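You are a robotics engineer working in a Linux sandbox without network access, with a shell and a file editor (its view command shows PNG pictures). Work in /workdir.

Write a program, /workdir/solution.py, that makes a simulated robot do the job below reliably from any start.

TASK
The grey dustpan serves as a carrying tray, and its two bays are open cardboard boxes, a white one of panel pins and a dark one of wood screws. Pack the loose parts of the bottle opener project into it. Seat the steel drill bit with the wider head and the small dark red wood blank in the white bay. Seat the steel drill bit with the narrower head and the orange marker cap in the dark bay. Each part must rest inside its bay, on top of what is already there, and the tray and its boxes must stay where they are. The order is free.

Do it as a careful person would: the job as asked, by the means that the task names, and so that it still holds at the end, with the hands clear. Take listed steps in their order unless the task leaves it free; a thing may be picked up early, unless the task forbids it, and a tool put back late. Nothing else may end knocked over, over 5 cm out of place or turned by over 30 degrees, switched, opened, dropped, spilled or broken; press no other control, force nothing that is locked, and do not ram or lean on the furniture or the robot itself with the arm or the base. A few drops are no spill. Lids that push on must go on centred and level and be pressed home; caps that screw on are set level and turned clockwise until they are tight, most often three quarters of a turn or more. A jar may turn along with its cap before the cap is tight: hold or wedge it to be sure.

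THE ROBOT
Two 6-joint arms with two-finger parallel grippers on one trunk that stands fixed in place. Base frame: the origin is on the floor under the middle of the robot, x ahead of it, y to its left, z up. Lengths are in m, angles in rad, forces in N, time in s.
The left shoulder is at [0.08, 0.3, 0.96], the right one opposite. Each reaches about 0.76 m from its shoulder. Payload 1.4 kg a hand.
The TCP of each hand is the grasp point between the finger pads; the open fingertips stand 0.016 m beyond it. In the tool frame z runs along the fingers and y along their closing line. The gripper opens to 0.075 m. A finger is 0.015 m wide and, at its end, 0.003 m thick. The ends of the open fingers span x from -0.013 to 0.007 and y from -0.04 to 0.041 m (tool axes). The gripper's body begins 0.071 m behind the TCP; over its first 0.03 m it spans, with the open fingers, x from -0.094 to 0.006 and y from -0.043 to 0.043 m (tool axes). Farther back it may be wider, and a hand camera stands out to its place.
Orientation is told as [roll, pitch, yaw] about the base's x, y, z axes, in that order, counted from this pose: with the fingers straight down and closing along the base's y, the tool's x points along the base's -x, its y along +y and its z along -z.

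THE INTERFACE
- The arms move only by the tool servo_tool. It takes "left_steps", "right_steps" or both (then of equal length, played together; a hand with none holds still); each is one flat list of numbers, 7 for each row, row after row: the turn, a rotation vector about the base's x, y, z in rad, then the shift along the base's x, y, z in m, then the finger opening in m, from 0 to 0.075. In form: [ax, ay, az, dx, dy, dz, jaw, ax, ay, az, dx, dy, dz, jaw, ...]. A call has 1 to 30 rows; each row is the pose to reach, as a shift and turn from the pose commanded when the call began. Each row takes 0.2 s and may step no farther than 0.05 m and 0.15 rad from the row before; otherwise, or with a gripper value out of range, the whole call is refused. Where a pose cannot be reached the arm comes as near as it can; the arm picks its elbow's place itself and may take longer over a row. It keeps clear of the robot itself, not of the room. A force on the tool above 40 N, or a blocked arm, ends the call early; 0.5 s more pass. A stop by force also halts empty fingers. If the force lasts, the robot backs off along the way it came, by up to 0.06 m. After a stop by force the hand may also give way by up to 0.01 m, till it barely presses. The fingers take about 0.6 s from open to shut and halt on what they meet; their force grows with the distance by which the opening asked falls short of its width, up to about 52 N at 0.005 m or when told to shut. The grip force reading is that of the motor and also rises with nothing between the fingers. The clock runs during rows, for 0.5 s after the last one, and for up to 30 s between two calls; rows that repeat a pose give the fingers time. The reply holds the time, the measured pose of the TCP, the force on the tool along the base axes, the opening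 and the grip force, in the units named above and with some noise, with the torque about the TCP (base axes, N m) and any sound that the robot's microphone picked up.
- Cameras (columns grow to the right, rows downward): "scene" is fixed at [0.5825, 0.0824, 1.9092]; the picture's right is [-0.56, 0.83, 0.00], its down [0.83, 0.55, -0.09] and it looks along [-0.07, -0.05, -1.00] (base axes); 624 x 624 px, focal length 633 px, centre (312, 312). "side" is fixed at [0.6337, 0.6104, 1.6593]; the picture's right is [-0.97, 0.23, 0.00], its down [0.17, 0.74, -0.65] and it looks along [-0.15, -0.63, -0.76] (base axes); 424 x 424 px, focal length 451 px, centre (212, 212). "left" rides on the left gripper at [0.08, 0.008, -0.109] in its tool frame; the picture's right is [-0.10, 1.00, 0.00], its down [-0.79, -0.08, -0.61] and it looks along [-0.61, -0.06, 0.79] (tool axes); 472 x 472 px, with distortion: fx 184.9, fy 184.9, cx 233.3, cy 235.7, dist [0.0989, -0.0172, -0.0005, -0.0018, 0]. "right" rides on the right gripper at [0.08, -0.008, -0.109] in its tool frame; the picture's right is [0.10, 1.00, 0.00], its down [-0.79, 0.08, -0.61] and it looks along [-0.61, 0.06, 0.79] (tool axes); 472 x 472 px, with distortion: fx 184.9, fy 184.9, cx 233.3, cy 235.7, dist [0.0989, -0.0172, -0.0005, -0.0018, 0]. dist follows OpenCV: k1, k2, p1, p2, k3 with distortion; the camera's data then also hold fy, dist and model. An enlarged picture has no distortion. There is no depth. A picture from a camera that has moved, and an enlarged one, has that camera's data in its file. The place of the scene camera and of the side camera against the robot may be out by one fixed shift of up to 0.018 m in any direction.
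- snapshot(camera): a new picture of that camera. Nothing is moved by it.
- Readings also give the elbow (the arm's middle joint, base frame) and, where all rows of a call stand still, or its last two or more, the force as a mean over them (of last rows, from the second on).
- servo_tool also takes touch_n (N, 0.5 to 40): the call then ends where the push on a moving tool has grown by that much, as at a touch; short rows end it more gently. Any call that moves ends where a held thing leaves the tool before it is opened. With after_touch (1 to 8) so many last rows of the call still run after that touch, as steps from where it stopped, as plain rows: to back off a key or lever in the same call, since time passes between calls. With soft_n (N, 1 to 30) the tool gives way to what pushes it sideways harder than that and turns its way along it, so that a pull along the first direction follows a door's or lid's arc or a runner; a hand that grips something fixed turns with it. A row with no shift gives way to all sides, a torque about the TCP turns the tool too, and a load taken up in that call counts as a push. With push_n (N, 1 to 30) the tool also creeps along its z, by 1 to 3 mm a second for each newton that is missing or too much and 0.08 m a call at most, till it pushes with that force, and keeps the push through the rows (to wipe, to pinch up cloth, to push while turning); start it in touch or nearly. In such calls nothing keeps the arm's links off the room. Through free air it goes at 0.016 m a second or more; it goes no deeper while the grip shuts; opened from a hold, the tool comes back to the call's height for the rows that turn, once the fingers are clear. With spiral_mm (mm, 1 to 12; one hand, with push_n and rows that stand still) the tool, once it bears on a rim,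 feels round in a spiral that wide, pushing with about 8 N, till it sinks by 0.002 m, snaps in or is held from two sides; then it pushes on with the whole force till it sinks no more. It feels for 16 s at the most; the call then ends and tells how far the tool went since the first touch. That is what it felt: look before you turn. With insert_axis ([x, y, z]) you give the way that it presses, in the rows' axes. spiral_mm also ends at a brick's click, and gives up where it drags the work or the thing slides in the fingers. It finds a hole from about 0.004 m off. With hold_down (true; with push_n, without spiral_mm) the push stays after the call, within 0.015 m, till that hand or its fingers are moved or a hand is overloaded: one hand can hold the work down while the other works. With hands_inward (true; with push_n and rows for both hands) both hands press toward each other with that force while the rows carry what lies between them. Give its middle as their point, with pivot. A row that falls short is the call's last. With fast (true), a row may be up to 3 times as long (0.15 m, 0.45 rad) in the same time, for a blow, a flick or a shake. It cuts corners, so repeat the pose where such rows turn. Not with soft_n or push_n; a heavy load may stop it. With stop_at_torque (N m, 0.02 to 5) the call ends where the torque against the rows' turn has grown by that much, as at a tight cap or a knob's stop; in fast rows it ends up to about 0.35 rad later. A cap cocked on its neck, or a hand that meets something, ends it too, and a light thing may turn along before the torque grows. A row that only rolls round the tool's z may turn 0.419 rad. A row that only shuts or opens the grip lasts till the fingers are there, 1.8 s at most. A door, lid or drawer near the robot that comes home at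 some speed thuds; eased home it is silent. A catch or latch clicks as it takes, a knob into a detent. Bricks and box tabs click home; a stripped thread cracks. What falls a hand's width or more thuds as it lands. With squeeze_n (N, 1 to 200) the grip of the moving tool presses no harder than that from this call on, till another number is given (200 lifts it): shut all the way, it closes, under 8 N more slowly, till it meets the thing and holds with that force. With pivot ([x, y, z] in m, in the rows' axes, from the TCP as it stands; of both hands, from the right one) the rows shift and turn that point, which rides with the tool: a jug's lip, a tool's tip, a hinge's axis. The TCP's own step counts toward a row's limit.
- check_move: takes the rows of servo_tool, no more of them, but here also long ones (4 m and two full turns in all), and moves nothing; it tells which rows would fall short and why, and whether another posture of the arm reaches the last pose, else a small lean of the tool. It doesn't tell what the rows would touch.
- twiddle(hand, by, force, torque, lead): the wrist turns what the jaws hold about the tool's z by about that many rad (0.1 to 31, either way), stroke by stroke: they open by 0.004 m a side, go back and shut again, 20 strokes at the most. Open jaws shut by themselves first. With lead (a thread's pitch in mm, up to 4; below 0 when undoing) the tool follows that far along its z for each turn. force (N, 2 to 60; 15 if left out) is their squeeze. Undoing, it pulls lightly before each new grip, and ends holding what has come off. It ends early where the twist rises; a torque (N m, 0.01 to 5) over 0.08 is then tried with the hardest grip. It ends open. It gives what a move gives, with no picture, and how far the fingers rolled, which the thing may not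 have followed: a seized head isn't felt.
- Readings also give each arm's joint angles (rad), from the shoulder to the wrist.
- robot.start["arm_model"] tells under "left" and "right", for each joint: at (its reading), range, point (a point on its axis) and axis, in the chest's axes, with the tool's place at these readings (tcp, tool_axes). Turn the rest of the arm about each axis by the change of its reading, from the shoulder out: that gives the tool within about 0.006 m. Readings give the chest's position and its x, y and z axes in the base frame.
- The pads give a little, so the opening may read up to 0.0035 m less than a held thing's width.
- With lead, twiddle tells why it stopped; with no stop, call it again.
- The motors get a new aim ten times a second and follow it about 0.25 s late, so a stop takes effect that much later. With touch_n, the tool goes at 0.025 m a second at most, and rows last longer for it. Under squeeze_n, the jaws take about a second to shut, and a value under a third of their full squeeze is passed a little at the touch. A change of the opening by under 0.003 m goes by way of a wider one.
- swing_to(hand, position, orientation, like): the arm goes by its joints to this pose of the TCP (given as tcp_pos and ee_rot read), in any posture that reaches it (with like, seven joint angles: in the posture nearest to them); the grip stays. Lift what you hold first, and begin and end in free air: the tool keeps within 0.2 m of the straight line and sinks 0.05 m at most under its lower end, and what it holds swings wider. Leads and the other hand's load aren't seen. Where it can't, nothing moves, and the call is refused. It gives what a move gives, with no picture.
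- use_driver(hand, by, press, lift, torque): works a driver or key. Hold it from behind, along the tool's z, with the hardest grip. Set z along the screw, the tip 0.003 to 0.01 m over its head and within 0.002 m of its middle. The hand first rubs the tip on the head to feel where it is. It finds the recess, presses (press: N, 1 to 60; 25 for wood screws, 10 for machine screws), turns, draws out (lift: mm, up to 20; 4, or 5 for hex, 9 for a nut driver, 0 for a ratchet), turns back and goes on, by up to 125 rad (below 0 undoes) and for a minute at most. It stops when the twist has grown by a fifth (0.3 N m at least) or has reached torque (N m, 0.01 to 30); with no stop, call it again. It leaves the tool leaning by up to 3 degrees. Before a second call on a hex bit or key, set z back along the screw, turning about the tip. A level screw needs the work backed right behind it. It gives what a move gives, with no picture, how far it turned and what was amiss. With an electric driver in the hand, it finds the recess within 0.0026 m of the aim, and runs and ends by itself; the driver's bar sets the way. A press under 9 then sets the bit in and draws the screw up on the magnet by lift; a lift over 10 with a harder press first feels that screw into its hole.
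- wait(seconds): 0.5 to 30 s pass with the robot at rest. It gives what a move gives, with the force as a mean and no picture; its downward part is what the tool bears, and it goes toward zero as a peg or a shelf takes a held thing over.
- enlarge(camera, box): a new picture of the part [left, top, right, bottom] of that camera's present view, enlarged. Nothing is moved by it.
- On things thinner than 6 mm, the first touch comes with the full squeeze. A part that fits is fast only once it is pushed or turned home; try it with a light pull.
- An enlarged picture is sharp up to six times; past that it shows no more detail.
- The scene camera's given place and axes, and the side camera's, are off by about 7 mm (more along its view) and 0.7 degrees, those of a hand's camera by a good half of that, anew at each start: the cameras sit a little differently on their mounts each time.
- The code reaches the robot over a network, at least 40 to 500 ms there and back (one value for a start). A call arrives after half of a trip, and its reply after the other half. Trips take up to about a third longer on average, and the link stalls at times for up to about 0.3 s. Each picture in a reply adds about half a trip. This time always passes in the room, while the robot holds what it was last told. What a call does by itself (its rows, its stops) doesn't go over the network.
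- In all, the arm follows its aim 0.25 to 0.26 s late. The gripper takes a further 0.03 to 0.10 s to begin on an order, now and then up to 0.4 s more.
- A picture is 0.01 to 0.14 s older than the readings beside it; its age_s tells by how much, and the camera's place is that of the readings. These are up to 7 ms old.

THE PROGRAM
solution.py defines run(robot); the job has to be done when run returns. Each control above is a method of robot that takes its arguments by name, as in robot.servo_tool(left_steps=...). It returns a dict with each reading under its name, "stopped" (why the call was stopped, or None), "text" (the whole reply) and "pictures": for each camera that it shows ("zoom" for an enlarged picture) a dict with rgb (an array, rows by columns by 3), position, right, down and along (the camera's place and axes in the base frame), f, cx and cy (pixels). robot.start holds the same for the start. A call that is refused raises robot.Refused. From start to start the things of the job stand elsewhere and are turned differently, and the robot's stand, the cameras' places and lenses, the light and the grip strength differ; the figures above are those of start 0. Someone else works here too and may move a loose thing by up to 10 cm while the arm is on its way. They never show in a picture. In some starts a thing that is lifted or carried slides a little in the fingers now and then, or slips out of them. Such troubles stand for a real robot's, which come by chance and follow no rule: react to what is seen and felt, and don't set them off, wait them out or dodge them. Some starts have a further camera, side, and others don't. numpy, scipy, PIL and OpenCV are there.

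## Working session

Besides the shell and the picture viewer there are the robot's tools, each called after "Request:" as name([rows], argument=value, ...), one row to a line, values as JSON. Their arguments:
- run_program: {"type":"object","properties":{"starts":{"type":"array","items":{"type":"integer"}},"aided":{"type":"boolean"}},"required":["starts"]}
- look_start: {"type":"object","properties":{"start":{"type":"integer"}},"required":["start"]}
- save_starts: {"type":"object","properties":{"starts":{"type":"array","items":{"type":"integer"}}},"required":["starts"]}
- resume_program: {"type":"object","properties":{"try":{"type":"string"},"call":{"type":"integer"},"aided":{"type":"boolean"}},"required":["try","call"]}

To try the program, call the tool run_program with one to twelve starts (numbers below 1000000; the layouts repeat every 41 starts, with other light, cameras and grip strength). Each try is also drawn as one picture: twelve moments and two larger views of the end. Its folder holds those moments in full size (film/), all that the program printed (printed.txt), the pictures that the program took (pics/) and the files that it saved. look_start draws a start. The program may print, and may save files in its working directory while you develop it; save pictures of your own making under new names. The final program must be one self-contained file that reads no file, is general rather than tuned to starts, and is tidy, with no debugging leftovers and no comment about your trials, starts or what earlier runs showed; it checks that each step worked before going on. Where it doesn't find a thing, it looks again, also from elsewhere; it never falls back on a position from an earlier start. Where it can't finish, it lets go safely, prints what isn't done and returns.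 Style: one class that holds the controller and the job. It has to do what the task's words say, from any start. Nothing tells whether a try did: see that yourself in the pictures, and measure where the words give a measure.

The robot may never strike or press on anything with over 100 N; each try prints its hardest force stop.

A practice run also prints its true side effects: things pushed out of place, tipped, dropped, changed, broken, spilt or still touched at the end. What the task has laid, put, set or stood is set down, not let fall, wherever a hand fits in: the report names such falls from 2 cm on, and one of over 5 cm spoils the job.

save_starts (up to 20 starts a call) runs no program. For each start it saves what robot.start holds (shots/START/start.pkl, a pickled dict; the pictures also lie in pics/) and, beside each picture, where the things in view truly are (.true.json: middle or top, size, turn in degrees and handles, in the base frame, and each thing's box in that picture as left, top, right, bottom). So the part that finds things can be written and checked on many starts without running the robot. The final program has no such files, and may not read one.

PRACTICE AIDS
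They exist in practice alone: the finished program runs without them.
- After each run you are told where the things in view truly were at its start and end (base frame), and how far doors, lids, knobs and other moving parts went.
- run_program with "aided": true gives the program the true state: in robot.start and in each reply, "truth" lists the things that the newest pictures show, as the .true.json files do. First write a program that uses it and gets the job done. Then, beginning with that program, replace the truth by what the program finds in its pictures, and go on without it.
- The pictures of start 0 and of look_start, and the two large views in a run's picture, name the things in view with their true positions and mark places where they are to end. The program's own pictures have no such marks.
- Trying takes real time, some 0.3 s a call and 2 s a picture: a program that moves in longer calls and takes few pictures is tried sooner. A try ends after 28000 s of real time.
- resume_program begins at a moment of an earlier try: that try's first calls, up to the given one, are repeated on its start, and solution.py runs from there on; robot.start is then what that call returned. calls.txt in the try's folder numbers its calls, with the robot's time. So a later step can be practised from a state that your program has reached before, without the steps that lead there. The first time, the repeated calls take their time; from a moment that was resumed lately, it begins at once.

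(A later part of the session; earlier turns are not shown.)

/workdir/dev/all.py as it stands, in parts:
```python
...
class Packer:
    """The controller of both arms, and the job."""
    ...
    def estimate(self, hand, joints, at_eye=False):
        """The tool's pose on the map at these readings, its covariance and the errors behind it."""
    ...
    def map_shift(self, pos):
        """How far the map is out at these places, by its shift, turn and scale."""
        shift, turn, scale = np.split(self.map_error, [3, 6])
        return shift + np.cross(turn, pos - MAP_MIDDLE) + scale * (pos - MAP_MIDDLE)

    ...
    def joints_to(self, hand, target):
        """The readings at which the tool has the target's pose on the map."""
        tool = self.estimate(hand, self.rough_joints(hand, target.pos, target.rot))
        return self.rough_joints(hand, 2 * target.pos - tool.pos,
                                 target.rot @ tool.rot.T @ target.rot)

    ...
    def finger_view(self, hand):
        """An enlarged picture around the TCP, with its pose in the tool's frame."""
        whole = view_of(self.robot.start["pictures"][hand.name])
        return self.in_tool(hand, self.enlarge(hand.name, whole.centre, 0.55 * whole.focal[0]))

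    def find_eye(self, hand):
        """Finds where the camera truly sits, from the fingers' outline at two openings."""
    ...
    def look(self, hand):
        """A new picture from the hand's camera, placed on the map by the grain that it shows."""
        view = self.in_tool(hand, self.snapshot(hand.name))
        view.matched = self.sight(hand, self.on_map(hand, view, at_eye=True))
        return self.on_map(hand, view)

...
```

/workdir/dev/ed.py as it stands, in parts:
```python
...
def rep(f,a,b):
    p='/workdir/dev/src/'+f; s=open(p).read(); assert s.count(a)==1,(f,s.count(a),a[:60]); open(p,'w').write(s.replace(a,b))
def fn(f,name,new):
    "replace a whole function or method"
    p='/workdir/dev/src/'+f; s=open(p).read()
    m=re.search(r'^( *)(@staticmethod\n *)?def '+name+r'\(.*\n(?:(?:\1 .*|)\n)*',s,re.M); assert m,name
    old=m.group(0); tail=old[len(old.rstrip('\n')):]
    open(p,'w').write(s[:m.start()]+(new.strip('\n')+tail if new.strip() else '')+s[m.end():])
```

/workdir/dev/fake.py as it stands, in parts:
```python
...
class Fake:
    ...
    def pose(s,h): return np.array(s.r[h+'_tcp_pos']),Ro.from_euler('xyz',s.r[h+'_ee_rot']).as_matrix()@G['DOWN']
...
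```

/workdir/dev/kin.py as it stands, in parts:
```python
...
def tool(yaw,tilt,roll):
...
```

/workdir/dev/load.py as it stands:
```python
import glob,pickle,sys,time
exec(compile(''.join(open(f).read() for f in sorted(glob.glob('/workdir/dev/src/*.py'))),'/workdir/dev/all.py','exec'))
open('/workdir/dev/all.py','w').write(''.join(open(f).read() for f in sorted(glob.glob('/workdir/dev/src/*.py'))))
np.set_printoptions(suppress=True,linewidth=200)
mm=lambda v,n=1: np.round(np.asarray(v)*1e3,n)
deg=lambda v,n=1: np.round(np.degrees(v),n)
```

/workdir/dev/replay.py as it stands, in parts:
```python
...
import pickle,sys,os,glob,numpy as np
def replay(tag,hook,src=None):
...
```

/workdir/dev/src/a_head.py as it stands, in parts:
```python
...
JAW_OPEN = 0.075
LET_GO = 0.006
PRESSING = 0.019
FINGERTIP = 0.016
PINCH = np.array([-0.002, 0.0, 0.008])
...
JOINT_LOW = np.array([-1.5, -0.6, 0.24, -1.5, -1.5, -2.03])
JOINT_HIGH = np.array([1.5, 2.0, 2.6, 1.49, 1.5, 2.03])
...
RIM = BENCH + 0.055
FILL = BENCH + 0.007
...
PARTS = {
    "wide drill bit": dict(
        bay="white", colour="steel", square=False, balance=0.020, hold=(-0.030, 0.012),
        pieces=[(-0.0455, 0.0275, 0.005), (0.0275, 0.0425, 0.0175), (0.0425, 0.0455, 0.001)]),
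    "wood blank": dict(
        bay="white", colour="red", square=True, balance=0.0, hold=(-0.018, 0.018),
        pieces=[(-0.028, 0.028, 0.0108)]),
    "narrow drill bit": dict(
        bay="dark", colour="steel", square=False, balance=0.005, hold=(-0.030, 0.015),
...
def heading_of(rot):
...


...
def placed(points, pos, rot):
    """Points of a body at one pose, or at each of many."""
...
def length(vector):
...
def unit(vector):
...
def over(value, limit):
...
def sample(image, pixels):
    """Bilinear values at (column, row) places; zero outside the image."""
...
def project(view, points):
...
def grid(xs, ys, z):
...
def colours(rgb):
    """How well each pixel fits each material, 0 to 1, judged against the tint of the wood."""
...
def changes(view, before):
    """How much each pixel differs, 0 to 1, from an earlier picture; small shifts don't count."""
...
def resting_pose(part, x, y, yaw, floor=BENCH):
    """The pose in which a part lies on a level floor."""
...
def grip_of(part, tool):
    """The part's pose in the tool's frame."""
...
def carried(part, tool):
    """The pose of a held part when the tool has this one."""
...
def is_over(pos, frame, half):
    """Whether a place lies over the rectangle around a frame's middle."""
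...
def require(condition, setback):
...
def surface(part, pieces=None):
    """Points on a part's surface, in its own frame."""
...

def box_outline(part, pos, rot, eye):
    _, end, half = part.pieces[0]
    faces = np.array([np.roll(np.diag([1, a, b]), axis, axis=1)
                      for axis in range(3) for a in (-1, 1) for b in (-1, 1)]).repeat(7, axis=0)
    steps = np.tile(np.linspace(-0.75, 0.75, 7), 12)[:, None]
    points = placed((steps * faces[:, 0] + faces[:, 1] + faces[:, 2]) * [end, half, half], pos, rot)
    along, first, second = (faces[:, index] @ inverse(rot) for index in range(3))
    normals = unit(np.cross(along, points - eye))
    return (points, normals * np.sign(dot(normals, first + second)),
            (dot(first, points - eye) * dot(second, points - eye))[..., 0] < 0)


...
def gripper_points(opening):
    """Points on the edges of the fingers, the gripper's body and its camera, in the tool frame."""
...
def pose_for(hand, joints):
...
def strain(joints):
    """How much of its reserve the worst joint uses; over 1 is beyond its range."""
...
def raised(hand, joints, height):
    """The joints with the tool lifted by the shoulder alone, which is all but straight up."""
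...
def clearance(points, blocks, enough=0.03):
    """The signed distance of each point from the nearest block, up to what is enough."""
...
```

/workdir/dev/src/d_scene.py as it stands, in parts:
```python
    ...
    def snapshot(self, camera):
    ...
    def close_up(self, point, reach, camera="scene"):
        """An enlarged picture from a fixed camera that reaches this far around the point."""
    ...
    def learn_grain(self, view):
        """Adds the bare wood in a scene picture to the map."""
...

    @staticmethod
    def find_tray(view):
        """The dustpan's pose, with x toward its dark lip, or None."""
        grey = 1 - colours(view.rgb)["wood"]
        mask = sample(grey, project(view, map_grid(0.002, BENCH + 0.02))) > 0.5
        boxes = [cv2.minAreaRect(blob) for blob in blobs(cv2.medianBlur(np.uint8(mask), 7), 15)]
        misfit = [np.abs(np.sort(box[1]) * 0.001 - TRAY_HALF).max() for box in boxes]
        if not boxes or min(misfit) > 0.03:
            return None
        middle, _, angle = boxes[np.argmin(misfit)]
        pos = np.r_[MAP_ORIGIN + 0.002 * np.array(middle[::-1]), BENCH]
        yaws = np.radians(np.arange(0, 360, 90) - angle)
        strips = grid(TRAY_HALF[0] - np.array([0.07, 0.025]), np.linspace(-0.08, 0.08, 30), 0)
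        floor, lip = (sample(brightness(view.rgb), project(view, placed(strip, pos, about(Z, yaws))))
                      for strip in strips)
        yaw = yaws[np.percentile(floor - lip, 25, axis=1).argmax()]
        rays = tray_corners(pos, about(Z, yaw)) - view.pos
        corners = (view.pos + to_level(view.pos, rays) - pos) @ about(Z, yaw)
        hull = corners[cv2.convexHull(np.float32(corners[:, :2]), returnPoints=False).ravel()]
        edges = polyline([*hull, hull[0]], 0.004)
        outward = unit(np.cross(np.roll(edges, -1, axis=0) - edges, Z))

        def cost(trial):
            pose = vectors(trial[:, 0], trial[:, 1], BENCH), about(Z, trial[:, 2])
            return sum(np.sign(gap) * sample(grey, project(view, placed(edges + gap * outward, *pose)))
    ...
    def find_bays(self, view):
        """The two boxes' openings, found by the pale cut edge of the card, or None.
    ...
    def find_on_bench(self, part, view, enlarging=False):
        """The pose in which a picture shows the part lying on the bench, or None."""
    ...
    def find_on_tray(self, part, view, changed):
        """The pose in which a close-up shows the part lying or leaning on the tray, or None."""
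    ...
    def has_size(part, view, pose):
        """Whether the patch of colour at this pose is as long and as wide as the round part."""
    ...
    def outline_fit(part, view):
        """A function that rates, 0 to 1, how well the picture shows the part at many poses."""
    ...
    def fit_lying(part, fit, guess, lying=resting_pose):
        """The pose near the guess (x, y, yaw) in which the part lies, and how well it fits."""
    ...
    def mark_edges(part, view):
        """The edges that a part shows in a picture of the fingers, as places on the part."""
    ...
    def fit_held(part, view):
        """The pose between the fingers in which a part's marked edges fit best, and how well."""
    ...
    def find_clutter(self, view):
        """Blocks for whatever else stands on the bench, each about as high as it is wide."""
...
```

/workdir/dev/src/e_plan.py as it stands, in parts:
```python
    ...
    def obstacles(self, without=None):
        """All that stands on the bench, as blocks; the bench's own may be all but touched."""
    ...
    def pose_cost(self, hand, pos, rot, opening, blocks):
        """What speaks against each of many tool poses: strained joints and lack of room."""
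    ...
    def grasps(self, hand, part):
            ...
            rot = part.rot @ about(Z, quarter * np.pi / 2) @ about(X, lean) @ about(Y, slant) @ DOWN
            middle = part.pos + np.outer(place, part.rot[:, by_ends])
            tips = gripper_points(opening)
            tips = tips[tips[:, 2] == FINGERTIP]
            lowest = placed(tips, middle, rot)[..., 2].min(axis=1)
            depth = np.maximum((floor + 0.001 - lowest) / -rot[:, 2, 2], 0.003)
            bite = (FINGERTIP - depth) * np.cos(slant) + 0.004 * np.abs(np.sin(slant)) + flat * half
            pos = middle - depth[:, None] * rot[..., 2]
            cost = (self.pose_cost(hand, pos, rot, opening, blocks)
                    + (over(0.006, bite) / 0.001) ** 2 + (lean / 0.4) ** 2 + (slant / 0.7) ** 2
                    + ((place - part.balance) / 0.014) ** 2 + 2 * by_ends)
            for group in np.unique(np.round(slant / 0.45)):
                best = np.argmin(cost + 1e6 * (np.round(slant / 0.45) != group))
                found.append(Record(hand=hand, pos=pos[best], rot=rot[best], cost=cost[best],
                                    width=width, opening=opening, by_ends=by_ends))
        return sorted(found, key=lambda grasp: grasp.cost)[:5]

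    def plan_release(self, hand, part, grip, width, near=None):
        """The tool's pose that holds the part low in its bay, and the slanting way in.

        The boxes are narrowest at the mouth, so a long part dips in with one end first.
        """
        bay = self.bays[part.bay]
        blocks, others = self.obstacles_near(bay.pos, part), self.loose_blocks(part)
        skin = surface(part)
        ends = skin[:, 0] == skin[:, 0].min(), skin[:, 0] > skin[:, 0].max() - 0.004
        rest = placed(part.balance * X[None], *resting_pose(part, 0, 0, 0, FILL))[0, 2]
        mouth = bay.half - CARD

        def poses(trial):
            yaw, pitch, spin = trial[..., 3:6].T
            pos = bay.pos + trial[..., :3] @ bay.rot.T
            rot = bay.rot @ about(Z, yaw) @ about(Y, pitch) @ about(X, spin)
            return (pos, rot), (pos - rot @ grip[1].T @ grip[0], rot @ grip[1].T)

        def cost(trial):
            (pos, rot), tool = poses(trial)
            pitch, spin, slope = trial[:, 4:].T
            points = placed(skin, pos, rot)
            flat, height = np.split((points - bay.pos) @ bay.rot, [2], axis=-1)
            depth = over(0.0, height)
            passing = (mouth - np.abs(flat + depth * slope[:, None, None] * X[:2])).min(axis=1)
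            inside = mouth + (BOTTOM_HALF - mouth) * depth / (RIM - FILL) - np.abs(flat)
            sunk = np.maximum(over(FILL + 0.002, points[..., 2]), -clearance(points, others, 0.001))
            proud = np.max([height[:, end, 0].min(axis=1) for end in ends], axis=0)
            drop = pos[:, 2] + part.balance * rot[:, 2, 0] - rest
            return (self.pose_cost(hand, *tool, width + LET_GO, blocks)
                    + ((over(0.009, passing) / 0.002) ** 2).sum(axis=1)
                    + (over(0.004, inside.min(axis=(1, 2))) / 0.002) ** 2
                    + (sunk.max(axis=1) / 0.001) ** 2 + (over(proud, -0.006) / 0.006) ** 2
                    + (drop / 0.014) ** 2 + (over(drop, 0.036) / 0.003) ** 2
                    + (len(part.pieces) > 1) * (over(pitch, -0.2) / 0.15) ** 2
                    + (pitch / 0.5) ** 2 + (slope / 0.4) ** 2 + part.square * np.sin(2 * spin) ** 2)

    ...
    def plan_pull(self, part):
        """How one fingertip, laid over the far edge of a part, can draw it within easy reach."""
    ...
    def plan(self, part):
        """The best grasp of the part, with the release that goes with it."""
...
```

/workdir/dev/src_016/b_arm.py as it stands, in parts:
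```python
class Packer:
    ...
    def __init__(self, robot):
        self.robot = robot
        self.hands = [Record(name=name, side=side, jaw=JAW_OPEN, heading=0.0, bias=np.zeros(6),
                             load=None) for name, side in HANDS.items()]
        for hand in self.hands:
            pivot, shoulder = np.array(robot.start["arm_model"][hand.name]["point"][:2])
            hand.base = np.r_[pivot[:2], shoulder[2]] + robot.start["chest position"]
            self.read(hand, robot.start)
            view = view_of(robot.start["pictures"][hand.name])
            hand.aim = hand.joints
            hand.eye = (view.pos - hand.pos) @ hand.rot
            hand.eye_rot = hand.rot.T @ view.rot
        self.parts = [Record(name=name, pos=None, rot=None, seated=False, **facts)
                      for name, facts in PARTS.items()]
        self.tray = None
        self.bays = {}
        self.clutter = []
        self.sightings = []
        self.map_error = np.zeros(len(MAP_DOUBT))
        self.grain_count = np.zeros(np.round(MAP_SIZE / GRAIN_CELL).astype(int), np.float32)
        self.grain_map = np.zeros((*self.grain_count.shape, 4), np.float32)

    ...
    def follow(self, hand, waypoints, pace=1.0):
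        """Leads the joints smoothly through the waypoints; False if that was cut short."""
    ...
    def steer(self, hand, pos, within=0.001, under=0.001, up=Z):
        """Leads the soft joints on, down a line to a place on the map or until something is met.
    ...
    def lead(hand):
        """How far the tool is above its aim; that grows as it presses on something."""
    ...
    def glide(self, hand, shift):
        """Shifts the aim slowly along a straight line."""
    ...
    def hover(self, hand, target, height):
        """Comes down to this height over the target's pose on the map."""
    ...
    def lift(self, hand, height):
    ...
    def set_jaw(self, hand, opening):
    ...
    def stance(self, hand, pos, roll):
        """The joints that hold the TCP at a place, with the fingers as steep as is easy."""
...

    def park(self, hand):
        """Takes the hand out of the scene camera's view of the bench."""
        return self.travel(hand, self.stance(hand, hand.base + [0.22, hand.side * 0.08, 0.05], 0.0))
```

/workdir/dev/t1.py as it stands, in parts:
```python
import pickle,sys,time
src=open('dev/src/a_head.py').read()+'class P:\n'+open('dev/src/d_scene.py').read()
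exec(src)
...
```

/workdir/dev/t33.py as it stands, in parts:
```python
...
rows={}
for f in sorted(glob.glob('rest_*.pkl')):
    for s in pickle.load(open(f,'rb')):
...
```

View /workdir/start0/pics/000_scene.png

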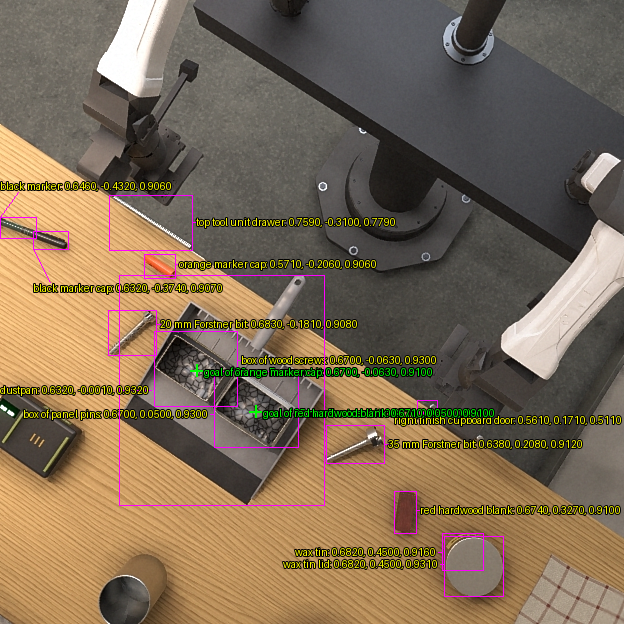

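```bash
cd /workdir/dev; cat collect.py collect2.py collect3.py; cat t32.py; cat ../runs/016_start43/calls.txt | head -40; cat ../runs/016_start43/dbg.txt | head -70
```

```text
# gathers, from recorded tries, every hand picture taken with a load, with the program's state and the truth
import sys,pickle,copy; sys.path.insert(0,'/workdir/dev')
from replay import *
from types import SimpleNamespace as N
for tag in sys.argv[1:]:
    out=[]; st={}
    def hook(G,p,k,n,kw,r):
        if n in('snapshot','enlarge') and kw['camera'] in('left','right'):
            h=p.hands[kw['camera']=='right']
            if h.load:
                T=dict(p.robot.truth); T.update({t['name']:t for t in r.get('truth') or []})
                out.append(copy.deepcopy(N(tag=tag,k=k,kind=n,pic=list(r['pictures'].values())[0],hand=h,tool=p.estimate(h,h.joints),bays=p.bays,tray=p.tray,true=T[G['NAMES'][h.load.name[:4]]],box=T[G['BOX'][h.load.bay]])))
    replay(tag,hook); pickle.dump(out,open(f'/workdir/dev/held_{tag}.pkl','wb')); print(tag,len(out))
# gathers every fit_resting call (view, guess, result, truth relative to the bay) of recorded tries
import sys,pickle,copy; sys.path.insert(0,'/workdir/dev')
from replay import *
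from types import SimpleNamespace as N
for tag in sys.argv[1:]:
    out=[]; st={}
    def hook(G,p,k,n,kw,r):
        if not st:
            st['on']=1; old=p.fit_resting
            def fr(part,view,guess,*a):
                res=old(part,view,guess,*a); v=copy.copy(view); v.rgb=v.rgb.astype('u1'); v.hidden=v.hidden.astype('u1')
                T=p.robot.truth; t=T.get(G['NAMES'][part.name[:4]]); b=T.get(G['BOX'][part.bay])
                out.append(copy.deepcopy(N(tag=tag,k=len(p.robot.calls),cam=p.robot.calls[-1][1].get('camera'),part=part,view=v,guess=guess,res=res,true=t,box=b,bay=p.bays[part.bay]))); return res
            p.fit_resting=fr
    replay(tag,hook); pickle.dump(out,open(f'/workdir/dev/rest_{tag}.pkl','wb')); print(tag,len(out))
# gathers every sighting of recorded tries, with its picture and the map
import sys,pickle,copy; sys.path.insert(0,'/workdir/dev')
from replay import *
from types import SimpleNamespace as N
for tag in sys.argv[1:]:
    out=[]; st={}
    def hook(G,p,k,n,kw,r):
        if not st:
            st['on']=1; old=p.sight
            def sg(h,view):
                v=copy.copy(view); v.rgb=v.rgb.astype('u1'); v.hidden=v.hidden.astype('u1'); hh=copy.deepcopy(h)
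                ok=old(h,view); T=p.robot.truth; rel=None
                if h.load: rel=np.array(T[G['NAMES'][h.load.name[:4]]]['centre'])-np.array(T[G['BOX'][h.load.bay]]['centre'])*[1,1,0]+p.bays[h.load.bay].pos*[1,1,0]
                out.append(N(k=len(p.robot.calls),hand=hh,view=v,ok=ok,fit=p.lastfit,rel=rel)); return ok
            p.sight=sg
    G,p,D=replay(tag,hook)
    pickle.dump(N(looks=out,start=D['start'],tray=p.tray,bays=p.bays,clutter=p.clutter,scene=[c[2]['pictures']['zoom'] for c in D['calls'][4:11]]),open(f'/workdir/dev/sight_{tag}.pkl','wb')); print(tag,len(out))
from load import *
ims=[]
for f in sorted(glob.glob('scenes_*.pkl')):
    st,S=pickle.load(open(f,'rb')); P=Packer(Record(start=st)); k,w,z,T=S[-1]; v=view_of(w); part=P.parts[2]; L=P.likeness(part,v)
    for g in P.spot_part(part,v,L):
        r=P.fit_resting(part,v,g)
        if r.score>.42:
            uv=project(v,placed(grid(np.arange(-70,70)*.001,np.arange(-35,35)*.001,0),r.pos,r.rot)); im=np.hstack([sample(v.rgb,uv)[...,::-1],sample(L,uv)[...,None]*np.ones(3)*255]).astype('u1'); cv2.putText(im,'%s %.2f'%(f[21:-4],r.score),(2,10),0,.35,(0,255,0)); ims.append(im)
n=10
while len(ims)%n: ims.append(ims[0]*0)
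cv2.imwrite('t.png',np.vstack([np.hstack(ims[i:i+n]) for i in range(0,len(ims),n)]))
1 3.1 s servo_tool
2 6.2 s servo_tool
3 6.4 s snapshot
4 7.0 s enlarge
5 8.5 s enlarge
6 9.0 s enlarge
7 9.4 s enlarge
8 9.9 s enlarge
9 10.4 s enlarge
10 10.9 s enlarge
11 11.3 s enlarge
12 13.2 s enlarge
13 15.0 s enlarge
14 16.6 s enlarge
15 18.1 s enlarge
16 21.8 s servo_tool
17 23.5 s servo_tool
18 23.7 s enlarge
19 25.4 s servo_tool
20 25.6 s enlarge
21 26.1 s snapshot
22 31.2 s servo_tool
23 31.3 s snapshot
24 35.6 s servo_tool
25 35.8 s snapshot
26 41.0 s servo_tool
27 44.4 s servo_tool
28 46.1 s servo_tool
29 46.2 s enlarge
30 48.0 s servo_tool
31 48.2 s enlarge
32 48.6 s snapshot
33 53.6 s servo_tool
34 53.7 s snapshot
35 58.0 s servo_tool
36 58.2 s snapshot
37 63.5 s servo_tool
38 65.2 s servo_tool
39 68.5 s servo_tool
40 68.7 s snapshot
#12   fit wide 0.55
#13   fit wood 0.87
#14   fit narr 0.60
#15   fit mark 0.76
#17   jaw 10.0 9.9 moved [0.1 0.0 0.0]
#19   jaw 75.0 74.8 moved [0.1 0.0 -0.4]
#20   eye True [-2.5 -0.2 1.1]
#21   sight l True 0.94 [20.5 23.8 8.4] [-1.1 -1.7 5.9]
#23   sight l True 0.88 [-0.3 -0.2 -2.0] [-0.4 -0.6 -0.2]
#25   sight l True 0.91 [0.1 0.3 0.1] [-0.1 -0.1 -0.1]
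#28   jaw 10.0 9.2 moved [0.5 0.1 -2.1]
#30   jaw 75.0 75.0 moved [0.1 0.2 0.1]
#31   eye True [3.9 1.5 -2.3]
#32   sight r True 0.95 [6.3 -6.9 0.3] [-1.8 -1.3 3.6]
#34   sight r True 0.94 [0.8 0.7 -0.6] [0.4 -0.2 0.3]
#36   sight r True 0.95 [0.1 0.1 0.3] [0.6 0.1 0.1]
#37 PLAN wide [-32 158 912]t99 l 0 1 4 tilt [30] [-6 -10 -18] [11 -27 -32]
#38   jaw 75.0 74.8 moved [-0.8 -0.4 -0.4]
#40   sight l True 0.92 [-0.1 1.0 0.1] [0.2 0.1 0.2]
#40   fit wide 0.61 [-1.3 2.2 0.0] [-0.9]
#46   steer 5 [-0.1 0.1 -0.3] lead [3] 
#47   sight l True 0.91 [-0.1 -0.1 0.1] [0.0 0.1 -0.0]
#47   fit wide 0.63 [-0.5 0.0 0.0] [0.3]
#48   jaw 26.0 26.0 moved [0.6 -0.4 -0.8]
#52   steer 4 [0.3 0.7 0.0] lead [7] 
#53   jaw 0.0 8.9 moved [1.1 -0.3 -0.2]
#56   picked [-41 162 943]t90
#58   sight l True 0.94 [-0.4 -0.6 -0.2] [-0.2 0.1 -0.2]
#66   steer 4 [-0.1 -0.4 -0.3] lead [-5] [8 8 989]t108
#67   sight l True 0.92 [-2.6 4.5 -1.3] [0.2 0.3 -0.8]
#75   steer 5 [-0.1 0.6 -1.1] lead [-2] [9 -2 940]t110
#77   jaw 16.0 15.8 moved [0.8 -0.5 0.5]
#80 placed [12 -4 919]t99
#83 PLAN wood [-63 264 910]t0 l 0 0 5 tilt [16] [-12 -5 -8] [-5 10 -23]
#84   jaw 75.0 74.8 moved [-0.2 0.8 -0.1]
#86   sight l True 0.92 [0.4 -1.0 0.2] [-0.3 -0.2 -0.1]
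#86   fit wood 0.88 [0.6 0.4 0.0] [0.7]
#88   steer 1 [-0.7 0.3 -1.1] lead [3] 
#89   sight l True 0.91 [-0.1 -0.2 0.3] [-0.0 0.1 -0.0]
#89   fit wood 0.90 [-0.0 -0.2 0.0] [-0.9]
#90   jaw 37.6 37.9 moved [0.0 0.4 -0.2]
#93   steer 3 [0.3 -0.3 -0.9] lead [4] 
#94   jaw 0.0 21.6 moved [0.0 0.2 -0.3]
#97   picked [-61 264 942]t4
#99   sight l True 0.95 [0.0 1.4 -0.4] [0.2 0.1 0.1]
#105   steer 2 [0.0 -0.1 -2.3] lead [5] [8 -12 983]t28
#106   sight l True 0.94 [-0.5 -1.2 -0.0] [-0.0 -0.1 -0.2]
#113   steer 4 [-0.2 -0.5 1.6] lead [5] [7 -13 942]t23
#115   jaw 27.6 27.4 moved [0.9 -0.2 1.0]
#118 placed [3 -20 927]t29
#121 PLAN narr [13 -118 908]t94 r 0 1 5 tilt [36] [6 -8 -18] [173 -30 30]
#122   jaw 75.0 75.0 moved [-1.4 -1.0 -0.6]
#124   sight r True 0.93 [-0.7 -0.9 -0.3] [-0.1 0.2 0.3]
#124   fit narr 0.64 [1.6 -0.4 0.0] [0.2]
#127   steer 2 [-0.8 -0.4 -1.3] lead [3] 
#128   sight r True 0.93 [-0.1 -0.2 -0.2] [0.0 0.1 0.0]
#128   fit narr 0.65 [-0.4 0.0 0.0] [0.1]
#129   jaw 26.0 26.4 moved [0.1 0.0 0.0]
#133   steer 4 [0.2 -0.1 0.7] lead [6] 
#134   jaw 0.0 8.3 moved [0.1 0.3 0.1]
#137   picked [14 -117 935]t91
#139   sight r True 0.95 [-0.0 1.6 -0.3] [0.1 0.2 0.1]
#145   steer 2 [-0.4 -0.4 -3.9] lead [1] [8 -3 990]t115
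#146   sight r True 0.94 [-0.4 0.9 -1.3] [-0.3 0.0 0.0]
#157   steer 8 [-0.2 -0.4 0.5] lead [3] [6 8 933]t118
#159   jaw 16.0 16.3 moved [1.3 1.2 0.0]
#162 placed [24 4 915]t94
#165 PLAN mark [-99 -143 906]t90 r 0 0 2 tilt [16] [9 -11 -23] [181 -16 23]
#166   jaw 75.0 75.0 moved [-1.3 0.6 0.2]
#168   sight r True 0.91 [1.0 0.2 1.0] [-0.0 -0.3 -0.0]
```

```bash
cd /workdir/dev; cat > t35.py <<'E'
# has_size on recorded close-ups and hand views: each bit tried as both bits
from load import *
def size(part, view, pose):
    side = unit(np.cross(pose.rot[:, 0], pose.pos - view.pos))
    around = grid(np.arange(-70, 71), np.arange(-30, 31), 0) @ [pose.rot[:, 0], side, Z]
    other = np.maximum(1 - colours(view.rgb)[part.colour], view.hidden)
    patches, _ = ndimage.label(ndimage.maximum_filter(sample(other, project(view, pose.pos + around / 1000)) < 0.5, 3))
    patch = patches == patches[60:80, 30].max()
    return [int(patch.any(axis=axis).sum() - 2) for axis in (1, 0)]
PP=[Record(name=n,**PARTS[n]) for n in ('wide drill bit','narrow drill bit')]
for f in sorted(glob.glob('rest_*.pkl')):
    out=f[9:-4]; seen=set()
    for c in pickle.load(open(f,'rb')):
        key=(c.part.name,c.cam=='scene')
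        if c.part.colour!='steel' or key in seen: continue
        seen.add(key); v=c.view; v.rgb=v.rgb.astype('f'); out+=' |%s%s'%(c.part.name[0].upper(),c.cam[0])
        for p in PP:
            r=Packer.fit_lying(p,Packer.outline_fit(p,v),c.guess); out+=' %.2f(%d,%d)%s'%(r.score,*size(p,v,r),'+' if Packer.has_size(p,v,r) else '-')
    print(out.replace('0.','.'))
E
time python3 t35.py
```

```text
start0 |Ws .64(94,30)+ .58(93,31)- |Ns .56(95,17)- .71(93,17)+ |Wl .61(121,32)- .54(108,34)- |Nr .51(139,16)- .66(119,20)-
start1 |Ws .65(97,32)+ .56(94,32)- |Ns .51(99,18)- .67(95,17)+ |Wl .61(124,32)- .53(109,34)- |Nr .54(132,15)- .64(113,17)-
start3 |Ws .64(91,29)+ .63(91,29)- |Ns .56(93,16)- .66(91,17)+ |Wl .60(108,32)+ .54(101,32)- |Nr .52(134,15)- .65(113,17)-
start7 |Ws .68(91,30)+ .63(91,30)- |Ns .56(92,17)- .68(91,17)+ |Wl .67(131,36)- .50(110,38)- |Nr .50(138,15)- .63(116,17)-
start10 |Ws .60(91,29)+ .64(92,29)- |Ns .53(92,17)- .67(91,17)+ |Wl .57(107,30)+ .53(99,30)- |Nr .52(134,16)- .64(113,19)-
start15 |Ws .59(93,31)+ .51(92,30)- |Ns .53(96,17)- .66(93,17)+ |Wl .60(123,31)- .53(107,33)- |Nr .53(130,16)- .63(111,18)-
start19 |Ws .64(96,31)+ .59(93,31)- |Ns .53(97,17)- .66(93,17)+ |Wl .64(122,34)- .51(108,36)- |Nr .52(129,15)- .64(111,17)-
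start5 |Ws .58(92,28)+ .68(93,28)- |Ns .49(90,17)- .62(90,17)+ |Wl .62(123,33)- .52(106,35)- |Nr .52(131,15)- .64(112,17)-
start6 |Ws .61(93,31)+ .58(93,32)- |Ns .57(95,17)- .68(93,17)+ |Wl .64(122,32)- .54(108,35)- |Nr .53(135,16)- .66(114,18)-
start9 |Ws .55(91,29)+ .63(93,30)- |Ns .43(89,17)- .57(90,16)+ |Wl .62(122,33)- .51(106,36)- |Nr .52(130,15)- .64(111,18)-
start43 |Ws .55(93,30)+ .63(95,30)- |Ns .53(92,17)- .60(92,17)+ |Wl .61(124,33)- .55(108,36)- |Nr .52(136,16)- .64(114,18)-
start45 |Ws .60(94,31)+ .58(93,30)- |Ns .48(98,18)- .64(93,18)+ |Wl .59(123,31)- .51(107,33)- |Nr .52(132,15)- .63(112,17)-
start49 |Ws .59(93,29)+ .56(97,29)- |Ns .45(90,16)- .62(91,17)+ |Wl .63(127,34)- .49(108,38)- |Nr .52(130,15)- .64(112,17)-
start52 |Ws .70(92,31)+ .63(91,32)- |Ns .58(92,17)- .71(90,17)+ |Wl .62(125,33)- .52(109,36)- |Nr .54(129,16)- .66(111,18)-
start53 |Ws .72(91,30)+ .63(93,31)- |Ns .53(91,16)- .68(91,17)+ |Wl .63(123,32)- .53(109,34)- |Nr .53(131,17)- .64(112,19)-
start54 |Ws .60(92,30)+ .61(93,31)- |Ns .51(94,17)- .68(92,18)+ |Wl .62(125,33)- .51(109,36)- |Nr .54(116,16)- .66(106,18)+
start57 |Ws .59(93,30)+ .61(93,31)- |Ns .57(93,17)- .67(92,17)+ |Wl .61(121,32)- .54(107,34)- |Nr .52(126,16)- .65(110,18)-
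start58 |Ws .67(90,30)+ .66(90,30)- |Ns .49(91,16)- .65(90,17)+ |Wl .60(123,32)- .52(108,34)- |Nr .53(113,15)- .64(103,16)+
real	0m29.978s
user	0m28.817s
sys	0m1.133s
```

```bash
cd /workdir/dev; cat > e5.py <<'E'
from ed import *
fn('d_scene.py','has_size','''
    @staticmethod
    def has_size(part, view, pose):
        """Whether the patch of colour at this pose is as long and as wide as the part."""
        ray = unit(pose.pos - view.pos)
        side = unit(np.cross(pose.rot[:, 0], ray))
        axes = np.array([np.cross(ray, side), side, ray])
        around = pose.pos + grid(np.arange(-70, 71), np.arange(-30, 31), 0) @ axes / 1000
        other = np.maximum(1 - colours(view.rgb)[part.colour], view.hidden)
        mask = ndimage.maximum_filter(sample(other, project(view, around)) < 0.5, 3)
        patches, _ = ndimage.label(mask)
        size = (np.ptp(np.argwhere(patches == patches[60:80, 30].max()), axis=0) - 1) / 1000
        long, wide = size / np.ptp(surface(part) @ pose.rot.T @ axes[:2].T, axis=0)
        return 0.8 < long < 1.2 and 0.65 < wide < 1.13
''')
rep('b_arm.py','''        self.parts = [Record(name=name, pos=None, rot=None, seated=False, **facts)
                      for name, facts in PARTS.items()]
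        self.tray = None
''','''        self.parts = [Record(name=name, pos=None, seated=False, tries=0, tray_before=None, **facts)
                      for name, facts in PARTS.items()]
        self.tray = None
''')
fn('b_arm.py','travel','''
    @staticmethod
    def bulk(hand):
        """Points on the gripper and on what it holds, in the tool's frame."""
        load = [placed(surface(hand.load), *hand.load.grip)] if hand.load else []
        return np.vstack([gripper_points(max(hand.jaw, hand.width)), *load])

    def depth(self, hand, tool):
        """How far the hand or its load reaches below the boxes' rim at this pose."""
        return RIM - placed(self.bulk(hand), tool.pos, tool.rot)[:, 2].min()

    def travel(self, hand, goal):
        """Goes to the goal by the joints, raised wherever something is in the way."""
        require(strain(goal) < 1.3, "that is out of the arm's reach")
        path = np.linspace(hand.aim, np.clip(goal, JOINT_LOW, JOINT_HIGH), 25)
        points, blocks = self.bulk(hand), self.obstacles(hand.load)
        heights = np.zeros(len(path))
        for _ in range(30):
            pos, rot = pose_for(hand, raised(hand, path, heights) + hand.bias)
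            room = clearance(placed(points, pos + self.map_shift(pos), rot), blocks)
            heights += 0.005 * (room.min(axis=1) < 0.018)
        heights = ndimage.uniform_filter1d(ndimage.maximum_filter1d(heights, 7), 5)
        require(self.follow(hand, [*raised(hand, path, heights), goal]), "the move was cut short")
''')
fn('b_arm.py','park','''
    def park(self, hand):
        """Lifts the hand clear and takes it out of the scene camera's view of the bench."""
        goal = self.stance(hand, hand.base + [0.22, hand.side * 0.08, 0.05], 0.0)
        if np.allclose(hand.aim, goal, atol=1e-4):
            return
        if self.sightings:
            self.lift(hand, over(self.depth(hand, self.estimate(hand, hand.joints)), -0.02))
        self.travel(hand, goal)

    def lookouts(self, hand):
        """Joints from which the hand's camera overlooks its side of the bench."""
        spots = [self.tray.pos + [x, hand.side * y, 0.11]
                 for x, y in ((-0.06, 0.24), (0.0, 0.38), (0.07, 0.16))]
        stances = [self.stance(hand, spot, roll * hand.side)
                   for spot in spots for roll in (1.3, 0.0, -1.3)]
        return [joints for joints in stances if strain(joints) < 0.9]
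''')
rep('e_plan.py','''            cost = (self.pose_cost(hand, pos, rot, opening, blocks)
''','''            cost = (np.maximum(*(self.pose_cost(hand, pos, rot, jaw, blocks)
                                 for jaw in (opening, width)))
''')
rep('e_plan.py','''                                    width=width, opening=opening, by_ends=by_ends))''','''                                    width=width, opening=opening, up=Z))''')
rep('e_plan.py','''            drop = pos[:, 2] + part.balance * rot[:, 2, 0] - rest
''','''            drop = pos[:, 2] + part.balance * rot[:, 2, 0] - rest
            landing = clearance(points * [1, 1, 0] + (FILL + 0.03) * Z, others, 0.007).min(axis=1)
''')
rep('e_plan.py','''                    + (len(part.pieces) > 1) * (over''','''                    + (over(0.007, landing) / 0.004) ** 2
                    + (len(part.pieces) > 1) * (over''')
E
python3 e5.py; cat > src/f_job.py <<'E'

    # ------------------------------------------------------------------ the job

    def run(self):
        ready = any(self.attempt(self.prepare, "getting ready") for _ in range(3))
        while ready and (part := self.next_part()):
            part.tries += 1
            self.attempt(partial(self.pack, part), part.name)
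            for hand in self.hands:
                self.withdraw(hand)
            self.attempt(self.survey, "looking over the bench")
        for part in self.parts:
            print(f"The {part.name} is {'seated' if part.seated else 'NOT known to be seated'} "
                  f"in the {part.bay} bay.")

    def attempt(self, step, subject):
        """Takes a step; where that meets a setback, tells of it and gives False."""
        try:
            step()
        except (RuntimeError, self.robot.Refused) as setback:
            print(f"Setback ({subject}): {setback}")
            return False
        return True

    def next_part(self):
        """The first part that isn't seated; one that keeps failing lets the others go ahead."""
        waiting = [part for part in self.parts if not part.seated and part.tries < 8]
        return min(waiting, key=lambda part: part.tries // 4, default=None)

    def prepare(self):
        """Maps the bench and finds both hands on the map."""
        for hand in self.hands:
            self.park(hand)
        for camera in ("scene", "scene", "side"):
            if not self.tray and camera in self.robot.start["pictures"]:
                self.tray = self.find_tray(self.snapshot(camera))
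        require(self.tray, "the dustpan isn't to be seen")
        self.survey()
        for x, y in ((-0.03, 0.24), (-0.03, -0.24), (0.17, 0.22), (0.17, -0.22), (0.22, 0.0),
                     (0.03, 0.44), (0.0, -0.44)):
            self.learn_grain(self.close_up(self.tray.pos + [x, y, 0], 0.14))
        for hand in self.hands:
            self.calibrate(hand)
            self.park(hand)

    def calibrate(self, hand):
        """Finds the hand's camera against its fingers, and the arm's errors against the map."""
        lookouts = self.lookouts(hand)
        for joints in lookouts[:3]:
            self.travel(hand, joints)
            if self.find_eye(hand):
                break
        matches = 0
        for joints in lookouts:
            if matches < 3:
                self.travel(hand, joints)
                matches += self.look(hand).matched
        require(matches > 1, f"the {hand.name} hand doesn't find its place by the wood grain")

    def survey(self):
        """With the hands parked, finds the bays, the parts not yet seated and the clutter."""
        view, close = self.snapshot("scene"), self.close_up(self.tray.pos, 0.16)
        self.bays = self.find_bays(close) or self.bays
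        require(self.bays, "the boxes aren't to be seen")
        for part in self.parts:
            if not part.seated:
                self.locate(part, view, close)
        self.find_clutter(view)

    def locate(self, part, view, close):
        """Finds out where a part lies, and whether it is seated.

        Pins and screws can hide a part, so one that was let go in its bay and shows nowhere
        else counts as seated.
        """
        found = self.find_on_bench(part, view, enlarging=True)
        part.on_bench = found is not None
        if part.on_bench or part.tray_before is None:
            part.tray_before = close
        found = found or self.find_on_tray(part, close, changes(close, part.tray_before))
        if found and not (self.is_seated(part, found) and self.is_seated(part, part)):
            part.pos, part.rot = found.pos, found.rot
        part.seated = self.is_seated(part, part)
        if not found and not part.seated:
            part.pos = None

    def is_seated(self, part, pose):
        """Whether a part at this pose is in its bay, a long one with neither end on the rim."""
        bay = self.bays[part.bay]
        if pose.pos is None or not is_over(pose.pos, bay, bay.half):
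            return False
        skin = surface(part)
        heights = placed(skin, pose.pos, pose.rot)[:, 2]
        return len(part.pieces) == 1 or max(heights[end].min() for end in ends_of(skin)) < RIM - 0.006

    def seek(self, part):
        """Looks for a part with the hands' cameras."""
        for hand in sorted(self.hands, key=lambda each: length(each.base - self.bays[part.bay].pos)):
            for joints in self.lookouts(hand):
                if part.pos is None:
                    self.travel(hand, joints)
                    if found := self.find_on_bench(part, self.look(hand)):
                        part.pos, part.rot, part.on_bench = found.pos, found.rot, True
            self.park(hand)
        require(part.pos is not None, "it isn't to be seen")

    def pack(self, part):
        """Takes a part to its bay, or draws it nearer if it is hard to take where it lies."""
        if part.pos is None:
            self.seek(part)
        grasp = self.plan(part)
        if part.on_bench and grasp.cost - grasp.release.cost > 25:
            pull = self.plan_pull(part)
            if pull.cost < 150:
                return self.pull(part, pull)
        require(grasp.cost < 120, "there is no safe way to take it")
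        self.pick(part, grasp)
        self.place(part, grasp)

    def reach_for(self, part, target):
        """Brings the hand over a pose at the part, and makes sure that the part is still there."""
        hand = target.hand
        wide = placed(gripper_points(JAW_OPEN), target.pos + 0.03 * Z, target.rot)
        roomy = clearance(wide, self.obstacles()).min() > 0.006
        self.set_jaw(hand, JAW_OPEN if roomy else target.opening)
        self.travel(hand, raised(hand, self.joints_to(hand, target), 0.055))
        self.confirm(part, target)
        self.hover(hand, target, 0.04)
        self.steer(hand, target.pos + 0.035 * Z, under=0.004)
        self.confirm(part, target)
        self.set_jaw(hand, target.opening)

    def confirm(self, part, target):
        """Looks at a part from close by, and moves the target along with what is seen."""
        view = self.look(target.hand)
        if part.on_bench:
            guess = [*part.pos[:2], heading_of(part.rot)]
            found = self.fit_lying(part, self.outline_fit(part, view), guess)
            turn = found.rot @ part.rot.T
            require(found.score > 0.38 and length(found.pos - part.pos) < 0.012
                    and abs(heading_of(turn)) < 0.2, "it doesn't lie where it was seen")
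            target.pos, target.rot = found.pos + turn @ (target.pos - part.pos), turn @ target.rot
            part.pos, part.rot = found.pos, found.rot

    def pull(self, part, pull):
        self.reach_for(part, pull)
        self.steer(pull.hand, pull.pos - 0.010 * Z)
        self.glide(pull.hand, pull.shift)

    def pick(self, part, grasp):
        hand = grasp.hand
        self.reach_for(part, grasp)
        require(length(self.steer(hand, grasp.pos)) < 0.006, "the fingers don't get down to it")
        self.set_jaw(hand, 0.0)
        require(abs(hand.width - grasp.width) < 0.005, "the fingers didn't close on it")
        pos, rot = grip_of(part, self.estimate(hand, hand.joints))
        hand.load, part.grasp, part.grip = part, grasp, (pos * [1, 0, 1], rot)
        part.marks = self.mark_edges(part, self.finger_view(hand))
        self.lift(hand, 0.04)
        self.has_slid(hand)

    def has_slid(self, hand):
        """Makes sure that the hand still holds its part, and sees how that now sits."""
        part = hand.load
        require(hand.width > EMPTY, "it has slipped out of the fingers")
        held = self.fit_held(part, self.finger_view(hand))
        require(held.score > 0.25 or part.tries > 1, "how it sits in the fingers isn't to be seen")
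        skin = surface(part)
        slid = held.score > 0.25 and length(placed(skin, *held.grip)
                                            - placed(skin, *part.grip)).max() > 0.002
        if slid:
            part.grip = held.grip
        return slid

    def carry(self, hand, target, aside=0.0):
        """Carries a part over the top of the target's way in, or aside of it; gives that place."""
        depth = self.depth(hand, target)
        entry = Record(pos=target.pos + depth * (target.up - Z), rot=target.rot)
        goal = raised(hand, self.joints_to(hand, entry), depth + 0.02)
        goal[0] += aside * hand.side
        self.travel(hand, goal)
        return entry.pos + depth * Z

    def place(self, part, grasp):
        """Lowers a held part into its bay, planning anew whenever it has slid, and lets go."""
        hand = grasp.hand
        release = self.plan_release(hand, part, part.grip, grasp.width, grasp.release)
        self.carry(hand, release, aside=0.33)
        self.look(hand)
        slid, slack = self.has_slid(hand), 0.007
        for _ in range(5):
            if slid:
                release = self.plan_release(hand, part, part.grip, grasp.width, release)
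            require(release.cost < grasp.release.cost + 20, "it sits badly in the fingers")
            self.steer(hand, self.carry(hand, release) + 0.008 * Z, under=0.004)
            self.look(hand)
            if slid := self.has_slid(hand):
                continue
            short = length(self.steer(hand, release.pos, under=0.003, up=release.up))
            require(hand.width > EMPTY, "it has slipped out of the fingers")
            if short < slack:
                return self.let_go(hand)
            depth = self.depth(hand, self.estimate(hand, hand.joints))
            self.glide(hand, depth * release.up + (0.01 + max(self.lead(hand), 0)) * Z)
            slack = 0.016
        raise RuntimeError("it doesn't go into its bay")

    def let_go(self, hand):
        """Opens the fingers a little and draws them out; their load comes to lie below."""
        if part := hand.load:
            last = carried(part, self.estimate(hand, hand.joints))
            part.pos, part.rot = resting_pose(part, *last.pos[:2], heading_of(last.rot), FILL)
        hand.load = None
        self.set_jaw(hand, hand.width + LET_GO + 0.001)
        self.glide(hand, (0.008 + max(self.lead(hand), 0)) * Z - 0.025 * hand.rot[:, 2])

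    def put_back(self, hand):
        self.carry(hand, hand.load.grasp)
        self.steer(hand, hand.load.grasp.pos)

    def withdraw(self, hand):
        """Sets a part that is still held down where it lay, and parks the hand."""
        subject = f"{hand.name} hand"
        for _ in range(3):
            if not hand.load or hand.width < EMPTY or self.attempt(partial(self.put_back, hand), subject):
                break
        if hand.jaw == 0:
            self.attempt(partial(self.let_go, hand), subject)
        for _ in range(3):
            if self.attempt(partial(self.park, hand), subject):
                break
E
python3 - <<'E'
from ed import *
rep('a_head.py','''PRESSING = 0.019
''','''EMPTY = 0.004
PRESSING = 0.019
''')
rep('a_head.py','''def box_outline(''','''def ends_of(skin):
    """Which of the points on a part's surface are at its tail, and which at its head."""
    return skin[:, 0] == skin[:, 0].min(), skin[:, 0] > skin[:, 0].max() - 0.004


def box_outline(''')
rep('e_plan.py','''        ends = skin[:, 0] == skin[:, 0].min(), skin[:, 0] > skin[:, 0].max() - 0.004
''','')
rep('e_plan.py','for end in ends], axis=0)','for end in ends_of(skin)], axis=0)')
E
python3 --version; cat t25.py; for p in wide narr wood mark; do python3 t25.py $p 2>&1 | cut -c1-220 | tail -8; done
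```

```text
Python 3.13.15
from load import *
ims=[]
for f in sorted(glob.glob('held_01[56]*.pkl')+glob.glob('held_01[7-9]*.pkl')):
    S=[s for s in pickle.load(open(f,'rb')) if s.kind=='enlarge' and s.hand.load.name[:4]==sys.argv[1]]
    if not S: continue
    print(f[14:-4].rjust(2),end=' '); part=S[0].hand.load; t=time.time()
    for i,s in enumerate(S):
        v=Packer.in_tool(s.hand,view_of(s.pic))
        if i==0: part.marks=Packer.mark_edges(part,v); print(len(part.marks.points),end=' '); g=part.grip
        else:
            r=Packer.fit_held(part,v); g=r.grip; tilt=90+deg(np.arcsin((s.tool.rot@g[1])[2,0]))
            print('| %.2f %.1f %.1f %.0f'%(r.score,*mm(r.slid[:2]),deg(r.slid[2]))+(' e%.0f'%(tilt-s.true['tilt']))*(len(part.pieces)>1),end=' ')
        if i in(0,3):
            im=v.rgb[...,::-1].astype('u1').copy(); uv=np.clip(np.round(project(v,placed(part.marks.points,*g))).astype(int),0,471); im[uv[:,1],uv[:,0]]=(0,255,0); ims.append(im[70:330,136:336])
    print()
ims=ims[:16]; cv2.imwrite('t_%s.png'%sys.argv[1],np.vstack([np.hstack(ims[:8]),np.hstack(ims[8:])])); print((time.time()-t)/4)
45 786 | 0.83 0.0 0.0 0 e7 | 0.81 0.0 0.0 0 e5 | 0.74 0.0 0.0 0 e5 | 0.70 0.0 0.0 0 e5 
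49 799 | 0.88 0.0 0.0 0 e9 | 0.42 1.4 1.4 -3 e13 | 0.32 -1.4 0.0 -19 e5 | 0.20 0.0 2.6 -3 e18 
52 796 | 0.85 0.0 0.0 0 e1 | 0.49 0.3 1.3 -2 e1 | 0.48 0.2 1.1 -2 e1 | 0.44 0.8 2.3 -0 e2 
53 784 | 0.89 0.0 0.0 0 e7 | 0.80 0.0 0.0 0 e4 | 0.71 0.0 0.0 0 e4 | 0.69 0.0 0.0 0 e4 
54 798 | 0.87 0.0 0.0 0 e5 | 0.81 0.0 0.0 0 e4 | 0.76 0.0 0.0 0 e4 | 0.66 0.0 0.0 0 e4 
57 779 | 0.83 0.0 0.0 0 e2 | 0.75 0.0 0.0 0 e1 | 0.66 0.0 0.0 0 e1 | 0.62 0.0 0.0 0 e1 
58 793 | 0.88 0.0 0.0 0 e10 | 0.81 0.0 0.0 0 e6 | 0.70 0.0 0.0 0 e6 | 0.65 0.0 0.0 0 e6 
0.5406038165092468
45 746 | 0.79 0.0 0.0 0 e-0 | 0.64 0.0 0.0 0 e-0 | 0.64 0.0 0.0 0 e-0 | 0.60 0.0 0.0 0 e0 
49 753 | 0.76 0.0 0.0 0 e-0 | 0.66 0.0 0.0 0 e0 | 0.70 0.0 0.0 0 e-0 | 0.54 0.0 0.0 0 e-1 
52 752 | 0.76 0.0 0.0 0 e-0 | 0.58 0.0 0.0 0 e0 | 0.60 0.0 0.0 0 e-1 | 0.54 0.0 0.0 0 e-1 
53 755 | 0.74 0.0 0.0 0 e-1 | 0.64 0.0 0.0 0 e0 | 0.61 0.0 0.0 0 e-0 | 0.55 0.0 0.0 0 e-0 
54 636 | 0.71 0.0 0.0 0 e-0 | 0.64 0.0 0.0 0 e1 | 0.62 0.0 0.0 0 e1 | 0.56 0.0 0.0 0 e0 
57 769 | 0.78 0.0 0.0 0 e0 | 0.67 0.0 0.0 0 e1 | 0.70 0.0 0.0 0 e1 | 0.60 0.0 0.0 0 e0 
58 645 | 0.80 0.0 0.0 0 e-0 | 0.72 0.0 0.0 0 e-0 | 0.68 0.0 0.0 0 e0 | 0.59 0.0 0.0 0 e-0 
0.32768338918685913
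45 578 | 0.92 0.0 0.0 0 | 0.90 -0.6 1.1 0 | 0.98 0.0 0.0 0 | 0.31 0.0 0.0 0 
49 555 | 0.92 0.0 0.0 0 | 0.91 0.0 0.0 0 | 0.87 0.0 0.0 0 | 0.31 0.3 0.0 -0 
52 684 | 0.86 0.0 0.0 0 | 0.69 0.0 0.0 0 | 0.61 0.6 -1.2 -0 | 0.63 0.6 -1.3 0 
53 655 | 0.94 0.0 0.0 0 | 0.85 0.0 0.0 0 | 0.69 0.0 0.0 0 | 0.73 -0.1 -0.2 0 
54 668 | 0.92 0.0 0.0 0 | 0.84 0.0 0.0 0 | 0.70 0.0 0.0 0 | 0.70 -0.2 -0.4 0 
57 565 | 0.55 0.0 0.0 0 | 0.50 0.0 0.0 0 | 0.51 -0.5 0.0 -2 | 0.24 3.0 0.0 -0 
58 488 | 0.95 0.0 0.0 0 | 0.87 0.0 0.0 0 | 0.93 0.0 0.0 0 | 0.32 0.0 0.0 0 
0.29058849811553955
45 492 | 0.82 0.0 0.0 0 | 0.68 0.0 0.0 0 | 0.66 0.0 0.0 0 | 0.55 -0.2 -0.0 -1 
49 547 | 0.81 0.0 0.0 0 | 0.76 -0.0 0.0 -0 | 0.77 -0.0 -0.6 -1 | 0.58 -0.6 -0.0 -0 
52 516 | 0.81 0.0 0.0 0 | 0.64 0.0 0.0 0 | 0.68 0.0 0.0 0 | 0.57 -0.1 -0.1 -1 
53 561 | 0.70 0.0 0.0 0 | 0.59 0.0 0.0 0 | 0.64 0.0 0.0 0 | 0.42 -0.1 -0.2 -1 
54 540 | 0.77 0.0 0.0 0 | 0.67 0.0 0.0 0 | 0.70 0.0 0.0 0 | 0.53 -0.2 -0.0 -1 
57 524 | 0.87 0.0 0.0 0 | 0.77 0.0 0.0 0 | 0.78 0.0 0.0 0 | 0.69 -0.0 -0.5 -1 
58 522 | 0.87 0.0 0.0 0 | 0.75 0.0 0.0 0 | 0.88 -0.1 -0.0 0 | 0.68 -0.2 -0.2 -0 
0.260101318359375
```

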